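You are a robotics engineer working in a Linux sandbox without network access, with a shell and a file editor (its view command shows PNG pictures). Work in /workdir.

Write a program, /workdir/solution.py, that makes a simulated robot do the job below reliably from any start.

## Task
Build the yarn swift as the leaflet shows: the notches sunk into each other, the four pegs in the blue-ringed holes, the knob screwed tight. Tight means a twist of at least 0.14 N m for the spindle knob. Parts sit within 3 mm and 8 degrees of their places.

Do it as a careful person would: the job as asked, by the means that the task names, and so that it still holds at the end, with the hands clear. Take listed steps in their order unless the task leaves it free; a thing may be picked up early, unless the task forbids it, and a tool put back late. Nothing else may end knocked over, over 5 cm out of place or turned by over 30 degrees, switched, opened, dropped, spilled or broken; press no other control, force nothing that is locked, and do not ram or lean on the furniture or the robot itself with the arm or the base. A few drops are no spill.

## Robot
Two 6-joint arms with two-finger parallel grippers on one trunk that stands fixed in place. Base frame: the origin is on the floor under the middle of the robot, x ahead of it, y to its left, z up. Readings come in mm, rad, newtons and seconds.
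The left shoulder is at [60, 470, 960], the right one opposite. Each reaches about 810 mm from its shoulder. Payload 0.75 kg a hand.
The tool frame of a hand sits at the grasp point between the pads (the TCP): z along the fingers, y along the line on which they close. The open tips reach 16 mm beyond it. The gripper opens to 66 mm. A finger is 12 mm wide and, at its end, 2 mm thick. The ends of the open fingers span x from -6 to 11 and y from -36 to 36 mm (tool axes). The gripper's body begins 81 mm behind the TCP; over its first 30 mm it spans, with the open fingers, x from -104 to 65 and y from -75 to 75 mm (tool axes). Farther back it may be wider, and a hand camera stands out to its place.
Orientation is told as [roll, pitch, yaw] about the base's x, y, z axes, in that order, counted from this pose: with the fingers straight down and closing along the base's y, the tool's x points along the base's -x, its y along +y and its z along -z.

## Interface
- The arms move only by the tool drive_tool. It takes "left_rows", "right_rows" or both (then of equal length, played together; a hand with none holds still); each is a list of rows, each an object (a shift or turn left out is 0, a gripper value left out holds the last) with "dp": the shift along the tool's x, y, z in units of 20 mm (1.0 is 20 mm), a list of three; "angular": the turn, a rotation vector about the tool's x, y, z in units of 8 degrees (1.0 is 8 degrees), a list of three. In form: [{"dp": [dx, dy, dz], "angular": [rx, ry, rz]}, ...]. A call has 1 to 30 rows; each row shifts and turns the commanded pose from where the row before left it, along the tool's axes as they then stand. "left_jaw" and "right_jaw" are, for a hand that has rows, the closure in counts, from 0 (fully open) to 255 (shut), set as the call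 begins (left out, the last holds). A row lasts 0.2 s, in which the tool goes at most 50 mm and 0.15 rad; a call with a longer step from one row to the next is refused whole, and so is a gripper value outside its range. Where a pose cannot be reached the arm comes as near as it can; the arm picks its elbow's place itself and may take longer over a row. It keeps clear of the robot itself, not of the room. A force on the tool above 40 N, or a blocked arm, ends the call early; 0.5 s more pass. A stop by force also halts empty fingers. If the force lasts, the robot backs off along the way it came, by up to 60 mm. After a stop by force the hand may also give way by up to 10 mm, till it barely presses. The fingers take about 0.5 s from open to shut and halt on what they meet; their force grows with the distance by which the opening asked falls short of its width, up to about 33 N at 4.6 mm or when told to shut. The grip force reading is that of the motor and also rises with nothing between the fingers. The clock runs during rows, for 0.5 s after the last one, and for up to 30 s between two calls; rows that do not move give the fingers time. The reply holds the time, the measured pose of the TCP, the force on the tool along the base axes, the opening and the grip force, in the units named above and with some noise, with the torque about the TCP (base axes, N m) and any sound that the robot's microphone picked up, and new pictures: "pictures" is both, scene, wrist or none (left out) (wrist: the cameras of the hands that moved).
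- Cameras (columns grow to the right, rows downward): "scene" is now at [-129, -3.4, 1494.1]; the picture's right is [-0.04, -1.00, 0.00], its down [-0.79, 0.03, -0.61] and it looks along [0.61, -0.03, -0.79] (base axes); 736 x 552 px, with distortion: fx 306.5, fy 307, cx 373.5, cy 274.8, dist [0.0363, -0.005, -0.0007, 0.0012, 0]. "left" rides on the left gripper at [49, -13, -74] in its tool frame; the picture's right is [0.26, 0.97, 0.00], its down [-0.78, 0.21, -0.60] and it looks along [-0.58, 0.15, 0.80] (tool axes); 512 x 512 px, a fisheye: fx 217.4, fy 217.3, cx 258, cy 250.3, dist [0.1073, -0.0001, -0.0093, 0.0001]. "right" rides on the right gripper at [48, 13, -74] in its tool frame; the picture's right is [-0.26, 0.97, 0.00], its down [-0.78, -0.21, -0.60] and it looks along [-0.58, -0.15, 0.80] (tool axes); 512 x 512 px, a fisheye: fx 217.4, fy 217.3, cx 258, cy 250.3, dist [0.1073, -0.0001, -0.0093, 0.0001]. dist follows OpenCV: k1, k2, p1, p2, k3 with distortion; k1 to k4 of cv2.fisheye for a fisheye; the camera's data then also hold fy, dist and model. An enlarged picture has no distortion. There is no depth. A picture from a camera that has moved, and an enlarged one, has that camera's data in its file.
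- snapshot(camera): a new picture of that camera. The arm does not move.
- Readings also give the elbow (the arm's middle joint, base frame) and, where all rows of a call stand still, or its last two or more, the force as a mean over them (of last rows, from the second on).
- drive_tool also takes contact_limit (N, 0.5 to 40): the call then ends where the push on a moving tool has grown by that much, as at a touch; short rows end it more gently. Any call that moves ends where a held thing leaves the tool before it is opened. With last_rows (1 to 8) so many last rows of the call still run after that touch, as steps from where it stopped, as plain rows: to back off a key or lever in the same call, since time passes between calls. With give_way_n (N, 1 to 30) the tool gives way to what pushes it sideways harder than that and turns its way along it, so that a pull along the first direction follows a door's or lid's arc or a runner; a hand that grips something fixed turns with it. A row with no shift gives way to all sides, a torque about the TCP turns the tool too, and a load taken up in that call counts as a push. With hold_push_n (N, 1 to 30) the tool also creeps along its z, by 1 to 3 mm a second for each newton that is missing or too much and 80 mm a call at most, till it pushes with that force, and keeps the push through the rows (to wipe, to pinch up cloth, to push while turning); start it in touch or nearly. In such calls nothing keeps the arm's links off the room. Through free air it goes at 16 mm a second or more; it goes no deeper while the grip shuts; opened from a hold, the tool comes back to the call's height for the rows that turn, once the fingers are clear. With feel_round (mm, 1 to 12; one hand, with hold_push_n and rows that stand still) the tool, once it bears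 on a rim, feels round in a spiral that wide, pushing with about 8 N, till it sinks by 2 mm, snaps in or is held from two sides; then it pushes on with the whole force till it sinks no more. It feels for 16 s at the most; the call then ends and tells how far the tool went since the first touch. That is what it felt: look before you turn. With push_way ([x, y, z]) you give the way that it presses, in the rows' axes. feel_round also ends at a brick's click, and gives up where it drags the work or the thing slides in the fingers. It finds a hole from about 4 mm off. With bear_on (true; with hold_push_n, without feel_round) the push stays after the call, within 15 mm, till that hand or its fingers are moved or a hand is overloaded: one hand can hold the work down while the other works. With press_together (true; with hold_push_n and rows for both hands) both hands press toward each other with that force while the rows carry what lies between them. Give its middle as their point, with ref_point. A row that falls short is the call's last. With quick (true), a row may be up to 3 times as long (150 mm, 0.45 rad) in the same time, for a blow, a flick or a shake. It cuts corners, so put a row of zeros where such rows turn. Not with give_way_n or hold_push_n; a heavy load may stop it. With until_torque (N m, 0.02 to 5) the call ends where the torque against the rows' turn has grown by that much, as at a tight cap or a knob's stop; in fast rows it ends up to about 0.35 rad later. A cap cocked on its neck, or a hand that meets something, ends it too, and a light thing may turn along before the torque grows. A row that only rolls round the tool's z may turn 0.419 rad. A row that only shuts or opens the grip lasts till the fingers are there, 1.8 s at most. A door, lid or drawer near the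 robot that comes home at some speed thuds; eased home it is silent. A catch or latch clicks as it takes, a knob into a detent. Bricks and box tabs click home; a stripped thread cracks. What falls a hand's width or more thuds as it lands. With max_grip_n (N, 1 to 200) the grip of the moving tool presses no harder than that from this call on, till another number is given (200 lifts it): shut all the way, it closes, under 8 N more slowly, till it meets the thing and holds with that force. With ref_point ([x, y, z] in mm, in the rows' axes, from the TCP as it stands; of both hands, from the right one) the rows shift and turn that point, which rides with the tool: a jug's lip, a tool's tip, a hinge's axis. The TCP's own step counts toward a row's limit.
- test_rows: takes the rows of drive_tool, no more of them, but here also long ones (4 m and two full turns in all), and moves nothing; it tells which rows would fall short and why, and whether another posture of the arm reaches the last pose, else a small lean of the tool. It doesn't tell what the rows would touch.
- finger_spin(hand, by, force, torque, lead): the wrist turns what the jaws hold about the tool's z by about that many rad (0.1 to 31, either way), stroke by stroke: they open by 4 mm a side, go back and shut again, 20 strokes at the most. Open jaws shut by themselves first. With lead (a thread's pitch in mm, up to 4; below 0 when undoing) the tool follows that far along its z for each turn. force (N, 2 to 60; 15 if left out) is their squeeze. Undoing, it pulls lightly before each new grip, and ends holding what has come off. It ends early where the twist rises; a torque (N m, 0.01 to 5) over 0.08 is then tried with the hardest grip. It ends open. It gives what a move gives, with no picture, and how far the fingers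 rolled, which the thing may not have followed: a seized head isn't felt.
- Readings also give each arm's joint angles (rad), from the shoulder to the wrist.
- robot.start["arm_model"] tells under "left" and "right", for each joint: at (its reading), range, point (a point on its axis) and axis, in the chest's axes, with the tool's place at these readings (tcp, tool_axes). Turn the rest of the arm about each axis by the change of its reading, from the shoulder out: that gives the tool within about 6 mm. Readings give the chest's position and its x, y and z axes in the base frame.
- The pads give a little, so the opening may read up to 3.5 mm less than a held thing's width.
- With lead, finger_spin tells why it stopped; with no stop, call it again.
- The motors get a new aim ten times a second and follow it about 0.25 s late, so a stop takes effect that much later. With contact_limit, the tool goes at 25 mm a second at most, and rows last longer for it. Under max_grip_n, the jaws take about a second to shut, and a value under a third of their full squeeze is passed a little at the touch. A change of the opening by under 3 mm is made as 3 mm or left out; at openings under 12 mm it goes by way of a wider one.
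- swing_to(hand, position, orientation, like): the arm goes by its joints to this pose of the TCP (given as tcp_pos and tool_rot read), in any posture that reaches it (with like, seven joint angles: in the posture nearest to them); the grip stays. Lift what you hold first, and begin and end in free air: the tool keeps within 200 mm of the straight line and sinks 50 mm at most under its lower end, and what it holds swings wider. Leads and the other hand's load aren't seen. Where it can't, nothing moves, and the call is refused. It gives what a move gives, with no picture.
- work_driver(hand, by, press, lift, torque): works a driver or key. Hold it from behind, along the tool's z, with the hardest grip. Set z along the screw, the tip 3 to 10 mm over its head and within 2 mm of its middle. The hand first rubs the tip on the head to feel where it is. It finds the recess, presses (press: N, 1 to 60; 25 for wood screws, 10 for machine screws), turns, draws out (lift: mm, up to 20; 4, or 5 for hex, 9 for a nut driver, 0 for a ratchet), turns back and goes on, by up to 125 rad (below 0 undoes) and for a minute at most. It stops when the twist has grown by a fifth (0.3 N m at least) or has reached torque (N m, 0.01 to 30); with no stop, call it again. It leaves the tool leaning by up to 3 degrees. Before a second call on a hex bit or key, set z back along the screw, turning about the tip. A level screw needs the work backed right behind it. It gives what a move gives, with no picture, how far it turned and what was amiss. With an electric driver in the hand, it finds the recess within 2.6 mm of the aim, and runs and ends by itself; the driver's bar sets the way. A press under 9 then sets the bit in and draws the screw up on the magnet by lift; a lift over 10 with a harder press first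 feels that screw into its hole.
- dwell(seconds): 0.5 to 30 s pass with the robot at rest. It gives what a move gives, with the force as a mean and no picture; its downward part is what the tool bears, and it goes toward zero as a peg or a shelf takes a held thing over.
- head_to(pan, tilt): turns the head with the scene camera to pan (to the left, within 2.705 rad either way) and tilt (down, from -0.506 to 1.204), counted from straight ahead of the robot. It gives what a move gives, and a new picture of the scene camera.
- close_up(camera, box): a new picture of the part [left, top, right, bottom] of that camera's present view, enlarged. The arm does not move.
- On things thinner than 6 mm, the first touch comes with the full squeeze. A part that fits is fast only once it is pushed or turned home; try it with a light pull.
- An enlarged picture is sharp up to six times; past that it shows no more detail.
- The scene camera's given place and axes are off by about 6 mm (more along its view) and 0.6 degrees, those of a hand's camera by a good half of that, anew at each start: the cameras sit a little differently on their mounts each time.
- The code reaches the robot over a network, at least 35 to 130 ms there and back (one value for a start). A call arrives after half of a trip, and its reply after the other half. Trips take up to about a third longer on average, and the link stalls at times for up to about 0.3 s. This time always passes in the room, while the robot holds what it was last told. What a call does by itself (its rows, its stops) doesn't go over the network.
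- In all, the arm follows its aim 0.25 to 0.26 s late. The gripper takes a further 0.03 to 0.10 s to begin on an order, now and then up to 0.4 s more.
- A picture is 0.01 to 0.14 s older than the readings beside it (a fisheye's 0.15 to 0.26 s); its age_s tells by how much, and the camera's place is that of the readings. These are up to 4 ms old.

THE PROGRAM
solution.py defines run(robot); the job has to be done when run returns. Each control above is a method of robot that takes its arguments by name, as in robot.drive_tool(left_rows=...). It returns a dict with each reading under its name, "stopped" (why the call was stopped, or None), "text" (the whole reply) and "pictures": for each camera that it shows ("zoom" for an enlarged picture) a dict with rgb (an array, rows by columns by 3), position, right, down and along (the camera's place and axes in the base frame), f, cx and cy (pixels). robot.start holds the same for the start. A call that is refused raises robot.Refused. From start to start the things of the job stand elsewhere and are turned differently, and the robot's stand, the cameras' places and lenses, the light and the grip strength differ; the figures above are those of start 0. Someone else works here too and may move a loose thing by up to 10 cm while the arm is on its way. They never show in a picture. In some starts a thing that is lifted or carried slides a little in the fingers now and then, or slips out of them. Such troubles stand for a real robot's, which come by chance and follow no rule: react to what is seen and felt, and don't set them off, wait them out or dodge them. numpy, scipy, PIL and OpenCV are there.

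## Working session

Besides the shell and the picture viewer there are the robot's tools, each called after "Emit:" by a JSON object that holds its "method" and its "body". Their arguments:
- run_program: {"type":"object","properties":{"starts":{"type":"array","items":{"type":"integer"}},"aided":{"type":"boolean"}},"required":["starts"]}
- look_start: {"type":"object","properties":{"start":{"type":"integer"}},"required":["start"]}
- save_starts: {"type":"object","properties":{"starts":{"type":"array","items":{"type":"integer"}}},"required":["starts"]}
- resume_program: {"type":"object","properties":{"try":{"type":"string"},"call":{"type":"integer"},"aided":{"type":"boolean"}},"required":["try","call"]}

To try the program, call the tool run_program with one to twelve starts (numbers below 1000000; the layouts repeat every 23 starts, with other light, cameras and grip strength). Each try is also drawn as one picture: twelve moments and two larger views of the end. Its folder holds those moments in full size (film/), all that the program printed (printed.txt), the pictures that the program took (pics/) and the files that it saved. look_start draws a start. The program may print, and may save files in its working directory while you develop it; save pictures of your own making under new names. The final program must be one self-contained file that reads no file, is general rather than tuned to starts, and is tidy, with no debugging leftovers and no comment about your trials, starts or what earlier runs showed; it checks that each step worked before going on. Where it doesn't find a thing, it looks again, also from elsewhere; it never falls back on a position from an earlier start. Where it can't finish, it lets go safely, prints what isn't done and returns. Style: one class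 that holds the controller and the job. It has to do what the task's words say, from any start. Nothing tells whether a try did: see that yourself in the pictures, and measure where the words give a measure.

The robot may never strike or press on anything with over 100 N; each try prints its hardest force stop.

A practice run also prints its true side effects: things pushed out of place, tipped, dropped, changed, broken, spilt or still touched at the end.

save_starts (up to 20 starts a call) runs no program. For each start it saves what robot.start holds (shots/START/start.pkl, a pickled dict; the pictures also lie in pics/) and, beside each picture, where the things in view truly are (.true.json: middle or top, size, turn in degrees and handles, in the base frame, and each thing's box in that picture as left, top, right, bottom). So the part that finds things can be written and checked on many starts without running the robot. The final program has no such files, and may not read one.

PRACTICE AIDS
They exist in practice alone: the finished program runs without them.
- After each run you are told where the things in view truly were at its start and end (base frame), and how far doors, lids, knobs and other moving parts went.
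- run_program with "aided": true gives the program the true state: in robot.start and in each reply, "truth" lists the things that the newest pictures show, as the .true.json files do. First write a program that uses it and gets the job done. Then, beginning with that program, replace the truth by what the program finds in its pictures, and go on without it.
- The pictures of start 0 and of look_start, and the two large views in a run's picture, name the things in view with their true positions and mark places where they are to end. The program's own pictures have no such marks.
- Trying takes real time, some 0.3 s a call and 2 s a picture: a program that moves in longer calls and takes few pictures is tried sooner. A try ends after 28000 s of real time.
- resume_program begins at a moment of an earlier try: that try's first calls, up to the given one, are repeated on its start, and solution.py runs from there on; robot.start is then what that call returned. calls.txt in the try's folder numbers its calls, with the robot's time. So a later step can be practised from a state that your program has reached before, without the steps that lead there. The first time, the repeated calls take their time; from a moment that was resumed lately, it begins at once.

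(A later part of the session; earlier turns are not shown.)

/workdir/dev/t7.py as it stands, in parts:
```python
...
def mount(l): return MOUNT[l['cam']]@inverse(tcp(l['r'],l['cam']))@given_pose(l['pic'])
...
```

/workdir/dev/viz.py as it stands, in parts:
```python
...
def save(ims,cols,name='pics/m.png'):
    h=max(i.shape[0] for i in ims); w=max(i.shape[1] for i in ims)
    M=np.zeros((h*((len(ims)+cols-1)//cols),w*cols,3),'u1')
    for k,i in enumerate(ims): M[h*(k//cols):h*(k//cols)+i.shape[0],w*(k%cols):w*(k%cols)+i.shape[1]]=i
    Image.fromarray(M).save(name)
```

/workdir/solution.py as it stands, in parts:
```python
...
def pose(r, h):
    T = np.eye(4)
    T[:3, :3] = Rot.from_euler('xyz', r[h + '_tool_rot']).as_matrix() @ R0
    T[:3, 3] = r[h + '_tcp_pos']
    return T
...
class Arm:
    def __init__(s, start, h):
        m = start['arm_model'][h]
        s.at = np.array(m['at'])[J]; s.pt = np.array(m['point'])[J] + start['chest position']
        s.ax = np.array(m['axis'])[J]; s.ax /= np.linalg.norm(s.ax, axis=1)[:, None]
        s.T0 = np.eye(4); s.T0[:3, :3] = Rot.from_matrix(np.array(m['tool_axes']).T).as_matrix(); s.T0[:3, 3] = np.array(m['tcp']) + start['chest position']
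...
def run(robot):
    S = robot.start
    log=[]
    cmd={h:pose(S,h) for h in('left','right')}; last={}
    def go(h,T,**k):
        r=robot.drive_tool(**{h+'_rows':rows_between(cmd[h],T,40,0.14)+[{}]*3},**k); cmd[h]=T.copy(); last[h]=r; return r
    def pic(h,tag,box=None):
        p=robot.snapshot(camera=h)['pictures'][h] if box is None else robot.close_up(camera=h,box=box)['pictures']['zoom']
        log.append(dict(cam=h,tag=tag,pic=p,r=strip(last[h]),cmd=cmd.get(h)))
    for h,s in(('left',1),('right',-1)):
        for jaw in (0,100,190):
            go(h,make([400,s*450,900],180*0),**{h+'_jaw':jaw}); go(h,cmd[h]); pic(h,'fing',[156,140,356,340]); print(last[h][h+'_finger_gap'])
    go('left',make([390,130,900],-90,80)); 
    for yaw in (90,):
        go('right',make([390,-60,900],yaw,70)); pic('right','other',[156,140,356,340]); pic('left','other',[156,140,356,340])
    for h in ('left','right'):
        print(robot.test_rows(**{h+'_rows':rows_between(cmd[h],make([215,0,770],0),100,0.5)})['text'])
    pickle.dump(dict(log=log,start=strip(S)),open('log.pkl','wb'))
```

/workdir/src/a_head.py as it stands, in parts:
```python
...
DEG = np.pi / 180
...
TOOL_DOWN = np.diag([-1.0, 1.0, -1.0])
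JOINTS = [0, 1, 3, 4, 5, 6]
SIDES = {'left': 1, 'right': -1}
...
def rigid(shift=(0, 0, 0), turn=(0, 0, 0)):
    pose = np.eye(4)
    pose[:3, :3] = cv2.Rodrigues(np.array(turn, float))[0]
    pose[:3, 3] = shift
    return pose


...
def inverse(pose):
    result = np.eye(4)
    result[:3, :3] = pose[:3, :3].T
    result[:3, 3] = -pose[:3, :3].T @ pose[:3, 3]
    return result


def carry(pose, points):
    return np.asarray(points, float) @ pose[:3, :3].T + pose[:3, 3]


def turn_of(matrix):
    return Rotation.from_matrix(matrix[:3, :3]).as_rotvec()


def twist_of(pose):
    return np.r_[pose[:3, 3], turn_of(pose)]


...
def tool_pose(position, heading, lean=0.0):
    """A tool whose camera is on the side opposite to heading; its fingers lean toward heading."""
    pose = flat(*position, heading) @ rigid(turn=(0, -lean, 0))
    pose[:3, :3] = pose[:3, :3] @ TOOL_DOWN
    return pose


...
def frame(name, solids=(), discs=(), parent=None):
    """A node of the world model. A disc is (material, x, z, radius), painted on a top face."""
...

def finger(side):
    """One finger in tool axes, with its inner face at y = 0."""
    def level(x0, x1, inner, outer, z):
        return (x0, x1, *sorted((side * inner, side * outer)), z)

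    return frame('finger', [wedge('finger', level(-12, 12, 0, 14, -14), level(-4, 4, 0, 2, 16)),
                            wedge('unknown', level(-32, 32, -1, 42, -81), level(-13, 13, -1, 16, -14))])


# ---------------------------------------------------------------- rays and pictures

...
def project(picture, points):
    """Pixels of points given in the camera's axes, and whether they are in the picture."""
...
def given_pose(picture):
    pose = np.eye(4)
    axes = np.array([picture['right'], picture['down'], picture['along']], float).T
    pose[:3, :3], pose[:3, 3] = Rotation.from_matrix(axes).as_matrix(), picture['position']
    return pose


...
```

View /workdir/pics/m.png

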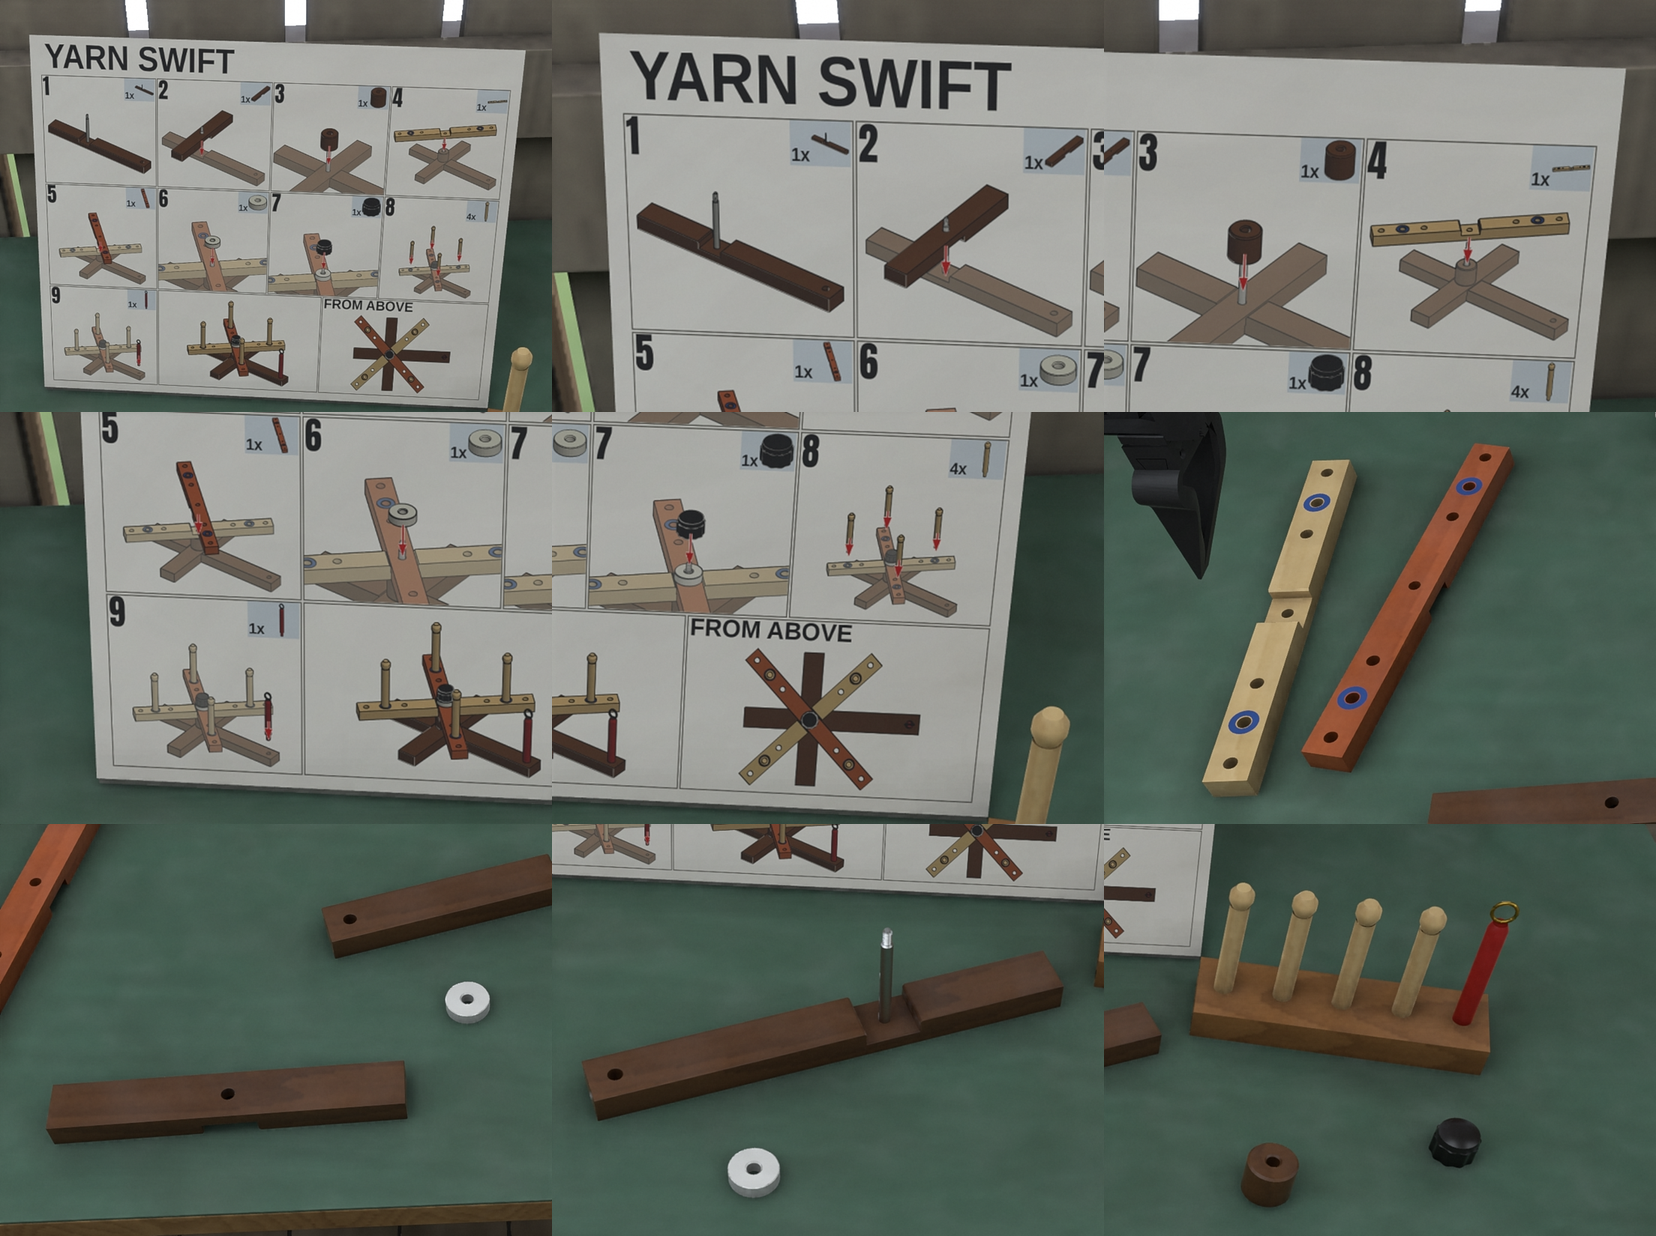

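```bash
cd /workdir && cat > src/b_arm.py <<'E'


# ---------------------------------------------------------------- arms

JOINT_AXES = np.eye(3)[[2, 1, 1, 0, 1, 0]]
FLANGE = rigid(turn=(0, np.pi / 2, 0))
STICTION = np.array([2.5, 12.0, 6.0, 3.0, 4.0, 2.5]) / 1000

# How far the arm may differ from its readings: joint zeros, joint sag, base, tool, and a local rest.
ERROR_SIGMAS = np.array([[0.025, 0.025, 0.025, 0.035, 0.035, 0.08], [0.02] * 6, [5, 5, 3, 0.005, 0.005, 0.005],
                         [1, 1, 1, 0.006, 0.006, 0.006], [0.8, 0.8, 0.8, 0.003, 0.003, 0.003]])


def read_pose(reply, side):
    pose = rigid(reply[side + '_tcp_pos'])
    pose[:3, :3] = Rotation.from_euler('xyz', reply[side + '_tool_rot']).as_matrix() @ TOOL_DOWN
    return pose


def chain(arm, joints):
    """The tool's pose, the joints' axes and the joints' places at these angles."""
    pose, axes, points = rigid(arm.shoulder), [], []
    for axis, angle, length in zip(JOINT_AXES, joints, arm.lengths):
        axes.append(pose[:3, :3] @ axis)
        points.append(pose[:3, 3].copy())
        pose = pose @ rigid(turn=axis * angle)
        pose[:3, 3] += length * pose[:3, 0]
    return pose @ FLANGE, np.array(axes), np.array(points)


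def solve(arm, poses):
    """The joint angles, elbow up, for one tool pose or many."""
    _, upper, fore, _, _, hand = arm.lengths
    x, y, z = np.moveaxis(poses[..., :3, 3] - hand * poses[..., :3, 2] - arm.shoulder, -1, 0)
    swing = np.arctan2(y, x)
    bend = np.arccos(np.clip((x * x + y * y + z * z - upper ** 2 - fore ** 2) / (2 * upper * fore), -1, 1))
    lift = -np.arctan2(z, np.hypot(x, y)) - np.arctan2(fore * np.sin(bend), upper + fore * np.cos(bend))
    forearm = Rotation.from_euler('ZY', np.stack([swing, lift + bend], -1)).as_matrix()
    rest = np.swapaxes(forearm, -1, -2) @ poses[..., :3, :3] @ FLANGE[:3, :3].T
    return np.stack([swing, lift, bend, np.arctan2(rest[..., 1, 0], -rest[..., 2, 0]),
                     np.arccos(np.clip(rest[..., 0, 0], -1, 1)), np.arctan2(rest[..., 0, 1], rest[..., 0, 2])], -1)


def make_arm(start, side):
    model, chest = start['arm_model'][side], np.array(start['chest position'])
    points, tcp = np.array(model['point'])[JOINTS] + chest, np.array(model['tcp']) + chest
    upper, fore, hand = np.linalg.norm(np.diff([points[1], points[2], points[4], tcp], axis=0), axis=1)
    arm = SimpleNamespace(side=side, shoulder=points[1], lengths=(0, upper, fore, 0, 0, hand))
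    arm.joints = solve(arm, read_pose(start, side))
    sense = np.sign((chain(arm, arm.joints)[1] * np.array(model['axis'])[JOINTS]).sum(1))
    travel = (np.array(model['range'])[JOINTS].T - np.array(model['at'])[JOINTS]) * sense
    arm.lowest, arm.highest = np.sort(arm.joints + travel, axis=0)
    arm.lowest[[2, 4]] = 0.2
    arm.command, arm.droop, arm.way = arm.joints.copy(), np.zeros(6), np.zeros(6)
    arm.errors, arm.doubt, arm.seen_at = np.zeros((5, 6)), np.diag(ERROR_SIGMAS.ravel() ** 2), arm.joints
    arm.hand = frame(side)
    arm.hand.pose = read_pose(start, side)
    arm.camera = frame('camera', parent=arm.hand)
    arm.mount = inverse(arm.hand.pose) @ given_pose(start['pictures'][side])
    arm.camera.pose = arm.mount.copy()
    arm.fingers = [finger(sign, arm.hand) for sign in (1, -1)]
    arm.gap, arm.held = start[side + '_finger_gap'], None
    return arm


def error_terms(arm, joints):
    """At these readings: each joint's error, each joint's load, the base's error, the tool's error,
    and the share of the last picture's local rest that still holds."""
    zero, sag, base, tool, local = arm.errors
    pose, axes, points = chain(arm, joints)
    load = -np.cross(axes, carry(pose, (0, 0, -150)) - points)[:, 2] / 500
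    share = np.exp(-np.sum((joints - arm.seen_at) ** 2) / 0.5)
    tip = tool + share * local
    return (zero + sag * load, load, rigid(arm.shoulder + base[:3], base[3:]) @ rigid(-arm.shoulder),
            rigid(tip[:3], tip[3:]), share)


def true_pose(arm, joints):
    offset, _, base, tip, _ = error_terms(arm, joints)
    return base @ chain(arm, joints + offset)[0] @ tip


def readings_for(arm, goal):
    """The joint readings at which the tool truly has this pose."""
    joints = solve(arm, goal)
    for _ in range(3):
        offset, _, base, tip, _ = error_terms(arm, joints)
        joints = solve(arm, inverse(base) @ goal @ inverse(tip)) - offset
    return joints


def error_slopes(arm):
    """How the tool's pose, in its own axes, follows each of the arm's errors."""
    offset, load, *_ = error_terms(arm, arm.joints)
    pose, axes, points = chain(arm, arm.joints + offset)
    by_joint = np.vstack([np.cross(axes, pose[:3, 3] - points).T, axes.T])
    by_base = np.eye(6)
    by_base[:3, 3:] = np.cross(np.eye(3), pose[:3, 3] - arm.shoulder).T
    to_tool = np.kron(np.eye(2), pose[:3, :3].T)
    return np.hstack([to_tool @ np.hstack([by_joint, by_joint * load, by_base]), np.eye(6), np.eye(6)])


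def rows_through(poses):
    steps = [twist_of(inverse(a) @ b) for a, b in zip(poses, poses[1:])]
    return [{'dp': (step[:3] / 20).tolist(), 'angular': (step[3:] / (8 * DEG)).tolist()} for step in steps]


def between(start, end, step, turn=0.1):
    """Poses along the straight way, without its start."""
    shift, rotation = end[:3, 3] - start[:3, 3], turn_of(inverse(start) @ end)
    count = int(max(np.linalg.norm(shift) / step, np.linalg.norm(rotation) / turn)) + 1
    return [rigid(shift * k / count) @ start @ rigid(turn=rotation * k / count) for k in range(1, count + 1)]
E
sed -i "s/^def finger(side):/def finger(side, hand):/; s/level(-13, 13, -1, 16, -14))\])/level(-13, 13, -1, 16, -14))], parent=hand)/" src/a_head.py
cat > dev/exp_survey.py <<'E'
import pickle
def run(robot):
    S=robot.start; log=[]
    strip=lambda r:{k:v for k,v in r.items() if k not in ('pictures','text')}
    arms={h:make_arm(S,h) for h in SIDES}
    def go(arm,T,**k):
        q=solve(arm,T); n=int(abs(q-arm.command).max()/0.05)+1
        rows=rows_through([chain(arm,x)[0] for x in np.linspace(arm.command,q,n+1)])+[{}]*2
        for i in range(0,len(rows),30): r=robot.drive_tool(**{arm.side+'_rows':rows[i:i+30]},**k)
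        arm.command=q; return r
    for h,s in SIDES.items():
        for jaw in (0,110,200):
            r=go(arms[h],tool_pose((450,s*400,960),0),**{h+'_jaw':jaw})
            log.append(dict(cam=h,tag='finger',r=strip(r),pic=robot.snapshot(camera=h)['pictures'][h]))
        r=go(arms[h],tool_pose((200,s*620,1000),0),**{h+'_jaw':0})
    r=robot.head_to(pan=0,tilt=0.9); wide=r['pictures']['scene']; truth=r.get('truth')
    log.append(dict(cam='scene',tag='wide',pic=wide))
    back=inverse(given_pose(wide))
    for y0,y1 in ((-760,-230),(-270,270),(230,760)):
        px=project(wide,carry(back,[(x,y,z) for x,z in ((210,740),(760,800)) for y in (y0,y1)]))[0]
        box=np.clip(np.r_[px.min(0),px.max(0)],0,[736,552]*2).round().tolist()
        log.append(dict(cam='scene',tag='tile',box=box,pic=robot.close_up(camera='scene',box=box)['pictures']['zoom']))
    pickle.dump(dict(log=log,truth=truth,start=S),open('log.pkl','wb'))
E
cat src/a_head.py src/b_arm.py dev/exp_survey.py > solution.py && python - <<'E'
import sys,pickle; sys.path.insert(0,'/workdir')
from solution import *
np.set_printoptions(precision=3,suppress=True,linewidth=200)
for s in range(0,23,3):
  S=pickle.load(open(f'shots/{s}/start.pkl','rb'))
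  for h in SIDES:
    a=make_arm(S,h); print(a.shoulder,np.array(a.lengths),a.joints,abs(twist_of(inverse(chain(a,a.joints)[0])@read_pose(S,h))).max().round(6),S[h+'_tcp_pos'])
print(a.lowest,a.highest)
E
```

```text
[ 59.8 470.  959.8] [  0.    305.878 299.997   0.      0.    199.728] [-0.911 -1.064  0.979 -0.     1.671 -0.907] 0.0 [332.2, 119.0, 1053.0]
[  59.8 -470.   959.8] [  0.    305.824 300.075   0.      0.    199.687] [-0.807 -1.339  1.463 -0.002  1.475 -0.803] 0.0 [310.2, -731.9, 1020.8]
[ 59.9 470.  960. ] [  0.    305.847 299.992   0.      0.    199.722] [-0.876 -1.253  1.161 -0.001  1.678 -0.875] 0.0 [310.1, 169.3, 1078.6]
[  59.9 -470.   960. ] [  0.    305.87  299.995   0.      0.    199.729] [ 0.742 -1.112  1.296 -0.001  1.404  0.738] 0.0 [374.7, -181.5, 979.6]
[ 60.  470.1 960.1] [  0.    305.891 299.986   0.      0.    199.729] [-0.954 -0.866  0.915  0.001  1.538 -0.948] 0.0 [346.1, 66.7, 978.6]
[  60.  -469.9  960.1] [  0.    305.874 300.029   0.      0.    199.72 ] [ 0.679 -1.373  1.398 -0.     1.559  0.679] 0.0 [338.1, -245.6, 1052.6]
[ 60.2 470.  959.9] [  0.    305.818 299.986   0.      0.    199.729] [-0.895 -1.152  1.146  0.001  1.595 -0.892] 0.0 [323.5, 141.7, 1041.6]
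[  60.2 -470.   959.9] [  0.    305.868 299.94    0.      0.    199.822] [ 0.706 -1.259  1.388  0.002  1.456  0.704] 0.0 [355.6, -217.8, 1012.6]
[ 59.7 470.  960. ] [  0.    305.845 300.051   0.      0.    199.739] [-0.958 -0.84   0.752  0.     1.678 -0.953] 0.0 [346.8, 61.6, 1014.2]
[  59.7 -470.   960. ] [  0.    305.881 299.962   0.      0.    199.728] [ 0.495 -1.321  1.412  0.001  1.497  0.493] 0.0 [385.9, -293.6, 1029.5]
[ 60.3 470.  960. ] [  0.    305.848 300.038   0.      0.    199.73 ] [-0.932 -0.972  1.084  0.001  1.475 -0.929] 0.0 [339.2, 95.0, 979.2]
[  60.3 -470.   960. ] [  0.    305.877 300.027   0.      0.    199.72 ] [ 0.705 -1.265  1.317  0.     1.533  0.7  ] 0.0 [356.3, -217.9, 1036.5]
[ 60.1 470.  960.1] [  0.    305.877 300.019   0.      0.    199.738] [-0.938 -0.934  1.027 -0.001  1.499 -0.933] 0.0 [341.5, 85.6, 978.7]
[  60.1 -470.   960.1] [  0.    305.828 299.981   0.      0.    199.723] [ 0.419 -1.136  1.259  0.001  1.463  0.416] 0.0 [447.1, -297.5, 1000.9]
[ 59.9 470.  960.1] [  0.    305.802 300.041   0.      0.    199.726] [-1.043 -1.234  1.15  -0.003  1.672 -1.04 ] 0.0 [259.2, 127.0, 1074.5]
[  59.9 -470.   960.1] [  0.    305.827 300.029   0.      0.    199.722] [ 1.047 -1.213  1.1   -0.003  1.699  1.045] 0.0 [261.7, -122.1, 1080.9]
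[-3.054 -3.19   0.2   -3.056  0.2   -3.052] [ 3.055 -0.153  2.911  3.053  2.198  3.056]
```

Emit:
{"method": "run_program", "body": {"starts": [23,24,25,26,27,28,29,30,31,32,33,34], "aided": true}}

```text
start 23: the program ran to its end; ended at 28 s after 18 calls; force stops 0; side effects: none; picture: runs/011_start23/film.png
truly, at the start (base frame, mm): long swift foot middle [569.0, -20.0, 785.0], turned 106.0 degrees; short swift foot middle [376.0, 194.0, 750.0], turned 92.0 degrees; tall spacer middle [464.0, -234.0, 755.0], turned -120.0 degrees; lower swift arm middle [567.0, 456.0, 749.0], turned 180.0 degrees; upper swift arm middle [583.0, 361.0, 749.0], turned -13.0 degrees; nylon washer middle [458.0, 30.0, 745.0], turned 166.0 degrees; skein peg middle [637.0, -230.0, 802.0], turned -104.0 degrees; skein peg middle [626.0, -271.0, 802.0], turned -104.0 degrees; skein peg middle [616.0, -313.0, 802.0], turned -104.0 degrees; skein peg middle [605.0, -355.0, 802.0], turned -104.0 degrees; yarn guide post middle [595.0, -397.0, 810.0], turned -104.0 degrees; spindle knob middle [491.0, -369.0, 751.0], turned -67.0 degrees
truly, at the end (base frame, mm): long swift foot middle [569.0, -20.0, 785.0], turned 106.0 degrees; short swift foot middle [376.0, 194.0, 750.0], turned 92.0 degrees; tall spacer middle [464.0, -234.0, 755.0], turned -120.0 degrees; lower swift arm middle [567.0, 456.0, 749.0], turned 180.0 degrees; upper swift arm middle [583.0, 361.0, 749.0], turned -13.0 degrees; nylon washer middle [458.0, 30.0, 745.0], turned 166.0 degrees; skein peg middle [637.0, -230.0, 802.0], turned -104.0 degrees; skein peg middle [626.0, -271.0, 802.0], turned -104.0 degrees; skein peg middle [616.0, -313.0, 802.0], turned -104.0 degrees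; skein peg middle [605.0, -355.0, 802.0], turned -104.0 degrees; yarn guide post middle [595.0, -397.0, 810.0], turned -104.0 degrees; spindle knob middle [491.0, -369.0, 751.0], turned -67.0 degrees

start 24: the program ran to its end; ended at 25 s after 18 calls; force stops 0; side effects: none; picture: runs/011_start24/film.png
truly, at the start (base frame, mm): long swift foot middle [437.0, -93.0, 785.0], turned -14.0 degrees; short swift foot middle [452.0, 125.0, 750.0], turned -19.0 degrees; tall spacer middle [605.0, -222.0, 755.0], turned -146.0 degrees; lower swift arm middle [490.0, 446.0, 749.0], turned 125.0 degrees; upper swift arm middle [506.0, 270.0, 749.0], turned 1.0 degrees; nylon washer middle [367.0, -406.0, 745.0], turned 141.0 degrees; skein peg middle [601.0, -315.0, 802.0], turned -96.0 degrees; skein peg middle [597.0, -358.0, 802.0], turned -96.0 degrees; skein peg middle [593.0, -401.0, 802.0], turned -96.0 degrees; skein peg middle [588.0, -444.0, 802.0], turned -96.0 degrees; yarn guide post middle [584.0, -486.0, 810.0], turned -96.0 degrees; spindle knob middle [451.0, -378.0, 751.0], turned 118.0 degrees; peg block middle [593.0, -401.0, 752.0], turned -96.0 degrees
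truly, at the end (base frame, mm): long swift foot middle [437.0, -93.0, 785.0], turned -14.0 degrees; short swift foot middle [452.0, 125.0, 750.0], turned -19.0 degrees; tall spacer middle [605.0, -222.0, 755.0], turned -146.0 degrees; lower swift arm middle [490.0, 446.0, 749.0], turned 125.0 degrees; upper swift arm middle [506.0, 270.0, 749.0], turned 1.0 degrees; nylon washer middle [367.0, -406.0, 745.0], turned 141.0 degrees; skein peg middle [601.0, -315.0, 802.0], turned -96.0 degrees; skein peg middle [597.0, -358.0, 802.0], turned -96.0 degrees; skein peg middle [593.0, -401.0, 802.0], turned -96.0 degrees; skein peg middle [588.0, -444.0, 802.0], turned -96.0 degrees; yarn guide post middle [584.0, -486.0, 810.0], turned -96.0 degrees; spindle knob middle [451.0, -378.0, 751.0], turned 118.0 degrees

start 25: the program ran to its end; ended at 26 s after 18 calls; force stops 0; side effects: none; picture: runs/011_start25/film.png
truly, at the start (base frame, mm): long swift foot middle [491.0, -63.0, 785.0], turned 71.0 degrees; short swift foot middle [443.0, 202.0, 750.0], turned -2.0 degrees; tall spacer middle [314.0, -446.0, 755.0], turned -122.0 degrees; lower swift arm middle [482.0, 313.0, 749.0], turned -12.0 degrees; upper swift arm middle [499.0, 464.0, 749.0], turned -1.0 degrees; nylon washer middle [370.0, -101.0, 745.0], turned 27.0 degrees; skein peg middle [498.0, -355.0, 802.0], turned -105.0 degrees; skein peg middle [487.0, -397.0, 802.0], turned -105.0 degrees; skein peg middle [476.0, -438.0, 802.0], turned -105.0 degrees; skein peg middle [465.0, -480.0, 802.0], turned -105.0 degrees; yarn guide post middle [454.0, -521.0, 810.0], turned -105.0 degrees; spindle knob middle [599.0, -351.0, 751.0], turned -156.0 degrees; peg block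 middle [476.0, -438.0, 752.0], turned -105.0 degrees
truly, at the end (base frame, mm): long swift foot middle [491.0, -63.0, 785.0], turned 71.0 degrees; short swift foot middle [443.0, 202.0, 750.0], turned -2.0 degrees; tall spacer middle [314.0, -446.0, 755.0], turned -122.0 degrees; lower swift arm middle [482.0, 313.0, 749.0], turned -12.0 degrees; upper swift arm middle [499.0, 464.0, 749.0], turned -1.0 degrees; nylon washer middle [370.0, -101.0, 745.0], turned 27.0 degrees; skein peg middle [498.0, -355.0, 802.0], turned -105.0 degrees; skein peg middle [487.0, -397.0, 802.0], turned -105.0 degrees; skein peg middle [476.0, -438.0, 802.0], turned -105.0 degrees; skein peg middle [465.0, -480.0, 802.0], turned -105.0 degrees; yarn guide post middle [454.0, -521.0, 810.0], turned -105.0 degrees; spindle knob middle [599.0, -351.0, 751.0], turned -156.0 degrees; peg block middle [476.0, -438.0, 752.0], turned -105.0 degrees

start 26: the program ran to its end; ended at 27 s after 18 calls; force stops 0; side effects: none; picture: runs/011_start26/film.png
truly, at the start (base frame, mm): long swift foot middle [378.0, 71.0, 785.0], turned -109.0 degrees; short swift foot middle [414.0, 293.0, 750.0], turned -1.0 degrees; tall spacer middle [381.0, -306.0, 755.0], turned -40.0 degrees; lower swift arm middle [461.0, 376.0, 749.0], turned 169.0 degrees; upper swift arm middle [512.0, 553.0, 749.0], turned -178.0 degrees; nylon washer middle [618.0, 38.0, 745.0], turned -12.0 degrees; skein peg middle [485.0, -154.0, 802.0], turned -96.0 degrees; skein peg middle [481.0, -197.0, 802.0], turned -96.0 degrees; skein peg middle [476.0, -239.0, 802.0], turned -96.0 degrees; skein peg middle [471.0, -282.0, 802.0], turned -96.0 degrees; yarn guide post middle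 [466.0, -325.0, 810.0], turned -96.0 degrees; spindle knob middle [345.0, -371.0, 751.0], turned -32.0 degrees; peg block middle [476.0, -239.0, 752.0], turned -96.0 degrees
truly, at the end (base frame, mm): long swift foot middle [378.0, 71.0, 785.0], turned -109.0 degrees; short swift foot middle [414.0, 293.0, 750.0], turned -1.0 degrees; tall spacer middle [381.0, -306.0, 755.0], turned -40.0 degrees; lower swift arm middle [461.0, 376.0, 749.0], turned 169.0 degrees; upper swift arm middle [512.0, 553.0, 749.0], turned -178.0 degrees; nylon washer middle [618.0, 38.0, 745.0], turned -12.0 degrees; skein peg middle [485.0, -154.0, 802.0], turned -96.0 degrees; skein peg middle [481.0, -197.0, 802.0], turned -96.0 degrees; skein peg middle [476.0, -239.0, 802.0], turned -96.0 degrees; skein peg middle [471.0, -282.0, 802.0], turned -96.0 degrees; yarn guide post middle [466.0, -325.0, 810.0], turned -96.0 degrees; spindle knob middle [345.0, -371.0, 751.0], turned -32.0 degrees

start 27: the program ran to its end; ended at 26 s after 18 calls; force stops 0; side effects: none; picture: runs/011_start27/film.png
truly, at the start (base frame, mm): long swift foot middle [459.0, 68.0, 785.0], turned -99.0 degrees; short swift foot middle [555.0, -6.0, 750.0], turned -91.0 degrees; tall spacer middle [339.0, -359.0, 755.0], turned -54.0 degrees; lower swift arm middle [492.0, 419.0, 749.0], turned 173.0 degrees; upper swift arm middle [519.0, 289.0, 749.0], turned -2.0 degrees; nylon washer middle [528.0, -353.0, 745.0], turned 16.0 degrees; skein peg middle [625.0, -260.0, 802.0], turned -82.0 degrees; skein peg middle [631.0, -303.0, 802.0], turned -82.0 degrees; skein peg middle [637.0, -345.0, 802.0], turned -82.0 degrees; skein peg middle [643.0, -388.0, 802.0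], turned -82.0 degrees; yarn guide post middle [649.0, -431.0, 810.0], turned -82.0 degrees; spindle knob middle [351.0, -213.0, 751.0], turned 109.0 degrees
truly, at the end (base frame, mm): long swift foot middle [459.0, 68.0, 785.0], turned -99.0 degrees; short swift foot middle [555.0, -6.0, 750.0], turned -91.0 degrees; tall spacer middle [339.0, -359.0, 755.0], turned -54.0 degrees; lower swift arm middle [492.0, 419.0, 749.0], turned 173.0 degrees; upper swift arm middle [519.0, 289.0, 749.0], turned -2.0 degrees; nylon washer middle [528.0, -353.0, 745.0], turned 16.0 degrees; skein peg middle [625.0, -260.0, 802.0], turned -82.0 degrees; skein peg middle [631.0, -303.0, 802.0], turned -82.0 degrees; skein peg middle [637.0, -345.0, 802.0], turned -82.0 degrees; skein peg middle [643.0, -388.0, 802.0], turned -82.0 degrees; yarn guide post middle [649.0, -431.0, 810.0], turned -82.0 degrees; spindle knob middle [351.0, -213.0, 751.0], turned 109.0 degrees

start 28: the program ran to its end; ended at 25 s after 18 calls; force stops 0; side effects: none; picture: runs/011_start28/film.png
truly, at the start (base frame, mm): long swift foot middle [582.0, 237.0, 785.0], turned -171.0 degrees; short swift foot middle [425.0, 29.0, 750.0], turned 77.0 degrees; tall spacer middle [354.0, -373.0, 755.0], turned -103.0 degrees; lower swift arm middle [447.0, 459.0, 749.0], turned -177.0 degrees; upper swift arm middle [635.0, 361.0, 749.0], turned 178.0 degrees; nylon washer middle [592.0, 101.0, 745.0], turned -98.0 degrees; skein peg middle [592.0, -230.0, 802.0], turned -105.0 degrees; skein peg middle [580.0, -271.0, 802.0], turned -105.0 degrees; skein peg middle [569.0, -313.0, 802.0], turned -105.0 degrees; skein peg middle [557.0, -354.0, 802.0], turned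 -105.0 degrees; yarn guide post middle [546.0, -395.0, 810.0], turned -105.0 degrees; spindle knob middle [608.0, -110.0, 751.0], turned -166.0 degrees
truly, at the end (base frame, mm): long swift foot middle [582.0, 237.0, 785.0], turned -171.0 degrees; short swift foot middle [425.0, 29.0, 750.0], turned 77.0 degrees; tall spacer middle [354.0, -373.0, 755.0], turned -103.0 degrees; lower swift arm middle [447.0, 459.0, 749.0], turned -177.0 degrees; upper swift arm middle [635.0, 361.0, 749.0], turned 178.0 degrees; nylon washer middle [592.0, 101.0, 745.0], turned -98.0 degrees; skein peg middle [592.0, -230.0, 802.0], turned -105.0 degrees; skein peg middle [580.0, -271.0, 802.0], turned -105.0 degrees; skein peg middle [569.0, -313.0, 802.0], turned -105.0 degrees; skein peg middle [557.0, -354.0, 802.0], turned -105.0 degrees; yarn guide post middle [546.0, -395.0, 810.0], turned -105.0 degrees; spindle knob middle [608.0, -110.0, 751.0], turned -166.0 degrees

start 29: the program ran to its end; ended at 24 s after 18 calls; force stops 0; side effects: none; picture: runs/011_start29/film.png
truly, at the start (base frame, mm): long swift foot middle [429.0, -74.0, 785.0], turned -18.0 degrees; short swift foot middle [498.0, 34.0, 750.0], turned -3.0 degrees; tall spacer middle [291.0, -255.0, 755.0], turned 177.0 degrees; lower swift arm middle [548.0, 329.0, 749.0], turned -17.0 degrees; upper swift arm middle [431.0, 169.0, 749.0], turned -7.0 degrees; nylon washer middle [654.0, -590.0, 745.0], turned 134.0 degrees; skein peg middle [565.0, -302.0, 802.0], turned -109.0 degrees; skein peg middle [551.0, -343.0, 802.0], turned -109.0 degrees; skein peg middle [537.0, -384.0, 802.0], turned -109.0 degrees; skein peg middle [523.0, -424.0, 802.0], turned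 -109.0 degrees; yarn guide post middle [509.0, -465.0, 810.0], turned -109.0 degrees; spindle knob middle [346.0, -252.0, 751.0], turned -50.0 degrees; peg block middle [537.0, -384.0, 752.0], turned -109.0 degrees
truly, at the end (base frame, mm): long swift foot middle [429.0, -74.0, 785.0], turned -18.0 degrees; short swift foot middle [498.0, 34.0, 750.0], turned -3.0 degrees; tall spacer middle [291.0, -255.0, 755.0], turned 177.0 degrees; lower swift arm middle [548.0, 329.0, 749.0], turned -17.0 degrees; upper swift arm middle [431.0, 169.0, 749.0], turned -7.0 degrees; nylon washer middle [654.0, -590.0, 745.0], turned 134.0 degrees; skein peg middle [565.0, -302.0, 802.0], turned -109.0 degrees; skein peg middle [551.0, -343.0, 802.0], turned -109.0 degrees; skein peg middle [537.0, -384.0, 802.0], turned -109.0 degrees; skein peg middle [523.0, -424.0, 802.0], turned -109.0 degrees; yarn guide post middle [509.0, -465.0, 810.0], turned -109.0 degrees; spindle knob middle [346.0, -252.0, 751.0], turned -50.0 degrees

start 30: the program ran to its end; ended at 24 s after 18 calls; force stops 0; side effects: none; picture: runs/011_start30/film.png
truly, at the start (base frame, mm): long swift foot middle [509.0, 69.0, 785.0], turned 79.0 degrees; short swift foot middle [347.0, 84.0, 750.0], turned -95.0 degrees; tall spacer middle [530.0, -566.0, 755.0], turned 23.0 degrees; lower swift arm middle [481.0, 336.0, 749.0], turned -5.0 degrees; upper swift arm middle [442.0, 268.0, 749.0], turned 1.0 degrees; nylon washer middle [529.0, -128.0, 745.0], turned -24.0 degrees; skein peg middle [543.0, -288.0, 802.0], turned -77.0 degrees; skein peg middle [553.0, -330.0, 802.0], turned -77.0 degrees; skein peg middle [562.0, -372.0, 802.0], turned -77.0 degrees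; skein peg middle [572.0, -414.0, 802.0], turned -77.0 degrees; yarn guide post middle [582.0, -456.0, 810.0], turned -77.0 degrees; spindle knob middle [595.0, -160.0, 751.0], turned 138.0 degrees; peg block middle [562.0, -372.0, 752.0], turned -77.0 degrees; swift leaflet middle [761.0, 16.0, 873.0], turned -83.0 degrees
truly, at the end (base frame, mm): long swift foot middle [509.0, 69.0, 785.0], turned 79.0 degrees; short swift foot middle [347.0, 84.0, 750.0], turned -95.0 degrees; tall spacer middle [530.0, -566.0, 755.0], turned 23.0 degrees; lower swift arm middle [481.0, 336.0, 749.0], turned -5.0 degrees; upper swift arm middle [442.0, 268.0, 749.0], turned 1.0 degrees; nylon washer middle [529.0, -128.0, 745.0], turned -24.0 degrees; skein peg middle [543.0, -288.0, 802.0], turned -77.0 degrees; skein peg middle [553.0, -330.0, 802.0], turned -77.0 degrees; skein peg middle [562.0, -372.0, 802.0], turned -77.0 degrees; skein peg middle [572.0, -414.0, 802.0], turned -77.0 degrees; yarn guide post middle [582.0, -456.0, 810.0], turned -77.0 degrees; spindle knob middle [595.0, -160.0, 751.0], turned 138.0 degrees

start 31: the program ran to its end; ended at 26 s after 18 calls; force stops 0; side effects: none; picture: runs/011_start31/film.png
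truly, at the start (base frame, mm): long swift foot middle [504.0, 73.0, 785.0], turned 26.0 degrees; short swift foot middle [543.0, 242.0, 750.0], turned 22.0 degrees; tall spacer middle [591.0, -383.0, 755.0], turned 108.0 degrees; lower swift arm middle [514.0, 497.0, 749.0], turned 173.0 degrees; upper swift arm middle [440.0, 392.0, 749.0], turned -13.0 degrees; nylon washer middle [450.0, -110.0, 745.0], turned 139.0 degrees; skein peg middle [469.0, -172.0, 802.0], turned -80.0 degrees; skein peg middle [477.0, -214.0, 802.0], turned -80.0 degrees; skein peg middle [485.0, -257.0, 802.0], turned -80.0 degrees; skein peg middle [493.0, -299.0, 802.0], turned -80.0 degrees; yarn guide post middle [500.0, -341.0, 810.0], turned -80.0 degrees; spindle knob middle [542.0, -100.0, 751.0], turned 134.0 degrees; peg block middle [485.0, -257.0, 752.0], turned -80.0 degrees
truly, at the end (base frame, mm): long swift foot middle [504.0, 73.0, 785.0], turned 26.0 degrees; short swift foot middle [543.0, 242.0, 750.0], turned 22.0 degrees; tall spacer middle [591.0, -383.0, 755.0], turned 108.0 degrees; lower swift arm middle [514.0, 497.0, 749.0], turned 173.0 degrees; upper swift arm middle [440.0, 392.0, 749.0], turned -13.0 degrees; nylon washer middle [450.0, -110.0, 745.0], turned 139.0 degrees; skein peg middle [469.0, -172.0, 802.0], turned -80.0 degrees; skein peg middle [477.0, -214.0, 802.0], turned -80.0 degrees; skein peg middle [485.0, -257.0, 802.0], turned -80.0 degrees; skein peg middle [493.0, -299.0, 802.0], turned -80.0 degrees; yarn guide post middle [500.0, -341.0, 810.0], turned -80.0 degrees; spindle knob middle [542.0, -100.0, 751.0], turned 134.0 degrees

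start 32: the program ran to its end; ended at 27 s after 18 calls; force stops 0; side effects: none; picture: runs/011_start32/film.png
truly, at the start (base frame, mm): long swift foot middle [409.0, -12.0, 785.0], turned -62.0 degrees; short swift foot middle [379.0, 274.0, 750.0], turned 172.0 degrees; tall spacer middle [365.0, -207.0, 755.0], turned 158.0 degrees; lower swift arm middle [324.0, 443.0, 749.0], turned 9.0 degrees; upper swift arm middle [377.0, 343.0, 749.0], turned 0.0 degrees; nylon washer middle [189.0, 25.0, 745.0], turned -109.0 degrees; skein peg middle [503.0, -207.0, 802.0], turned -68.0 degrees; skein peg middle [519.0, -247.0, 802.0], turned -68.0 degrees; skein peg middle [535.0, -287.0, 802.0], turned -68.0 degrees; skein peg middle [551.0, -327.0, 802.0], turned -68.0 degrees; yarn guide post middle [567.0, -367.0, 810.0], turned -68.0 degrees; spindle knob middle [313.0, -379.0, 751.0], turned -77.0 degrees; peg block middle [535.0, -287.0, 752.0], turned -68.0 degrees
truly, at the end (base frame, mm): long swift foot middle [409.0, -12.0, 785.0], turned -62.0 degrees; short swift foot middle [379.0, 274.0, 750.0], turned 172.0 degrees; tall spacer middle [365.0, -207.0, 755.0], turned 158.0 degrees; lower swift arm middle [324.0, 443.0, 749.0], turned 9.0 degrees; upper swift arm middle [377.0, 343.0, 749.0], turned 0.0 degrees; skein peg middle [503.0, -207.0, 802.0], turned -68.0 degrees; skein peg middle [519.0, -247.0, 802.0], turned -68.0 degrees; skein peg middle [535.0, -287.0, 802.0], turned -68.0 degrees; skein peg middle [551.0, -327.0, 802.0], turned -68.0 degrees; yarn guide post middle [567.0, -367.0, 810.0], turned -68.0 degrees; spindle knob middle [313.0, -379.0, 751.0], turned -77.0 degrees

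start 33: the program ran to its end; ended at 27 s after 18 calls; force stops 0; side effects: none; picture: runs/011_start33/film.png
truly, at the start (base frame, mm): long swift foot middle [497.0, -104.0, 785.0], turned -92.0 degrees; short swift foot middle [378.0, -71.0, 750.0], turned -83.0 degrees; tall spacer middle [574.0, -135.0, 755.0], turned -155.0 degrees; lower swift arm middle [417.0, 396.0, 749.0], turned 24.0 degrees; upper swift arm middle [448.0, 208.0, 749.0], turned -2.0 degrees; nylon washer middle [525.0, -410.0, 745.0], turned -145.0 degrees; skein peg middle [601.0, -286.0, 802.0], turned -90.0 degrees; skein peg middle [601.0, -329.0, 802.0], turned -90.0 degrees; skein peg middle [601.0, -372.0, 802.0], turned -90.0 degrees; skein peg middle [600.0, -415.0, 802.0], turned -90.0 degrees; yarn guide post middle [600.0, -458.0, 810.0], turned -90.0 degrees; spindle knob middle [324.0, -295.0, 751.0], turned -129.0 degrees; swift leaflet middle [756.0, 51.0, 873.0], turned -93.0 degrees
truly, at the end (base frame, mm): long swift foot middle [497.0, -104.0, 785.0], turned -92.0 degrees; short swift foot middle [378.0, -71.0, 750.0], turned -83.0 degrees; tall spacer middle [574.0, -135.0, 755.0], turned -155.0 degrees; lower swift arm middle [417.0, 396.0, 749.0], turned 24.0 degrees; upper swift arm middle [448.0, 208.0, 749.0], turned -2.0 degrees; nylon washer middle [525.0, -410.0, 745.0], turned -145.0 degrees; skein peg middle [601.0, -286.0, 802.0], turned -90.0 degrees; skein peg middle [601.0, -329.0, 802.0], turned -90.0 degrees; skein peg middle [601.0, -372.0, 802.0], turned -90.0 degrees; skein peg middle [600.0, -415.0, 802.0], turned -90.0 degrees; yarn guide post middle [600.0, -458.0, 810.0], turned -90.0 degrees; spindle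 knob middle [324.0, -295.0, 751.0], turned -129.0 degrees

start 34: the program ran to its end; ended at 26 s after 18 calls; force stops 0; side effects: none; picture: runs/011_start34/film.png
truly, at the start (base frame, mm): long swift foot middle [429.0, -93.0, 785.0], turned 180.0 degrees; short swift foot middle [483.0, 113.0, 750.0], turned 21.0 degrees; tall spacer middle [384.0, -203.0, 755.0], turned -95.0 degrees; lower swift arm middle [534.0, 469.0, 749.0], turned -25.0 degrees; upper swift arm middle [484.0, 306.0, 749.0], turned -170.0 degrees; nylon washer middle [282.0, 11.0, 745.0], turned -170.0 degrees; skein peg middle [577.0, -174.0, 802.0], turned -121.0 degrees; skein peg middle [555.0, -211.0, 802.0], turned -121.0 degrees; skein peg middle [533.0, -248.0, 802.0], turned -121.0 degrees; skein peg middle [510.0, -284.0, 802.0], turned -121.0 degrees; yarn guide post middle [488.0, -321.0, 810.0], turned -121.0 degrees; spindle knob middle [374.0, -431.0, 751.0], turned 52.0 degrees; peg block middle [533.0, -248.0, 752.0], turned -121.0 degrees
truly, at the end (base frame, mm): long swift foot middle [429.0, -93.0, 785.0], turned 180.0 degrees; short swift foot middle [483.0, 113.0, 750.0], turned 21.0 degrees; tall spacer middle [384.0, -203.0, 755.0], turned -95.0 degrees; lower swift arm middle [534.0, 469.0, 749.0], turned -25.0 degrees; upper swift arm middle [484.0, 306.0, 749.0], turned -170.0 degrees; nylon washer middle [282.0, 11.0, 745.0], turned -170.0 degrees; skein peg middle [577.0, -174.0, 802.0], turned -121.0 degrees; skein peg middle [555.0, -211.0, 802.0], turned -121.0 degrees; skein peg middle [533.0, -248.0, 802.0], turned -121.0 degrees; skein peg middle [510.0, -284.0, 802.0], turned -121.0 degrees; yarn guide post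 middle [488.0, -321.0, 810.0], turned -121.0 degrees; spindle knob middle [374.0, -431.0, 751.0], turned 52.0 degrees
```

```bash
cd /workdir && cat > dev/t8.py <<'E'
from viz import *
import pickle
ims=[]
for s in (23,29,32):
    D=pickle.load(open(f'runs/011_start{s}/log.pkl','rb'))
    for l in D['log']:
        if l['cam']=='scene':
            print(l.get('box'),l['pic']['rgb'].shape,l['pic']['f'])
            ims.append(cv2.resize(l['pic']['rgb'],None,fx=.6,fy=.6,interpolation=cv2.INTER_AREA))
save(ims,4)
E
PYTHONPATH=dev python dev/t8.py
```

```text
Traceback (most recent call last):
  File "/workdir/dev/t8.py", line 1, in <module>
    from viz import *
  File "/workdir/dev/viz.py", line 2, in <module>
    from a_head import *
  File "/workdir/src/a_head.py", line 8, in <module>
    import cv2
ModuleNotFoundError: No module named 'cv2'
```

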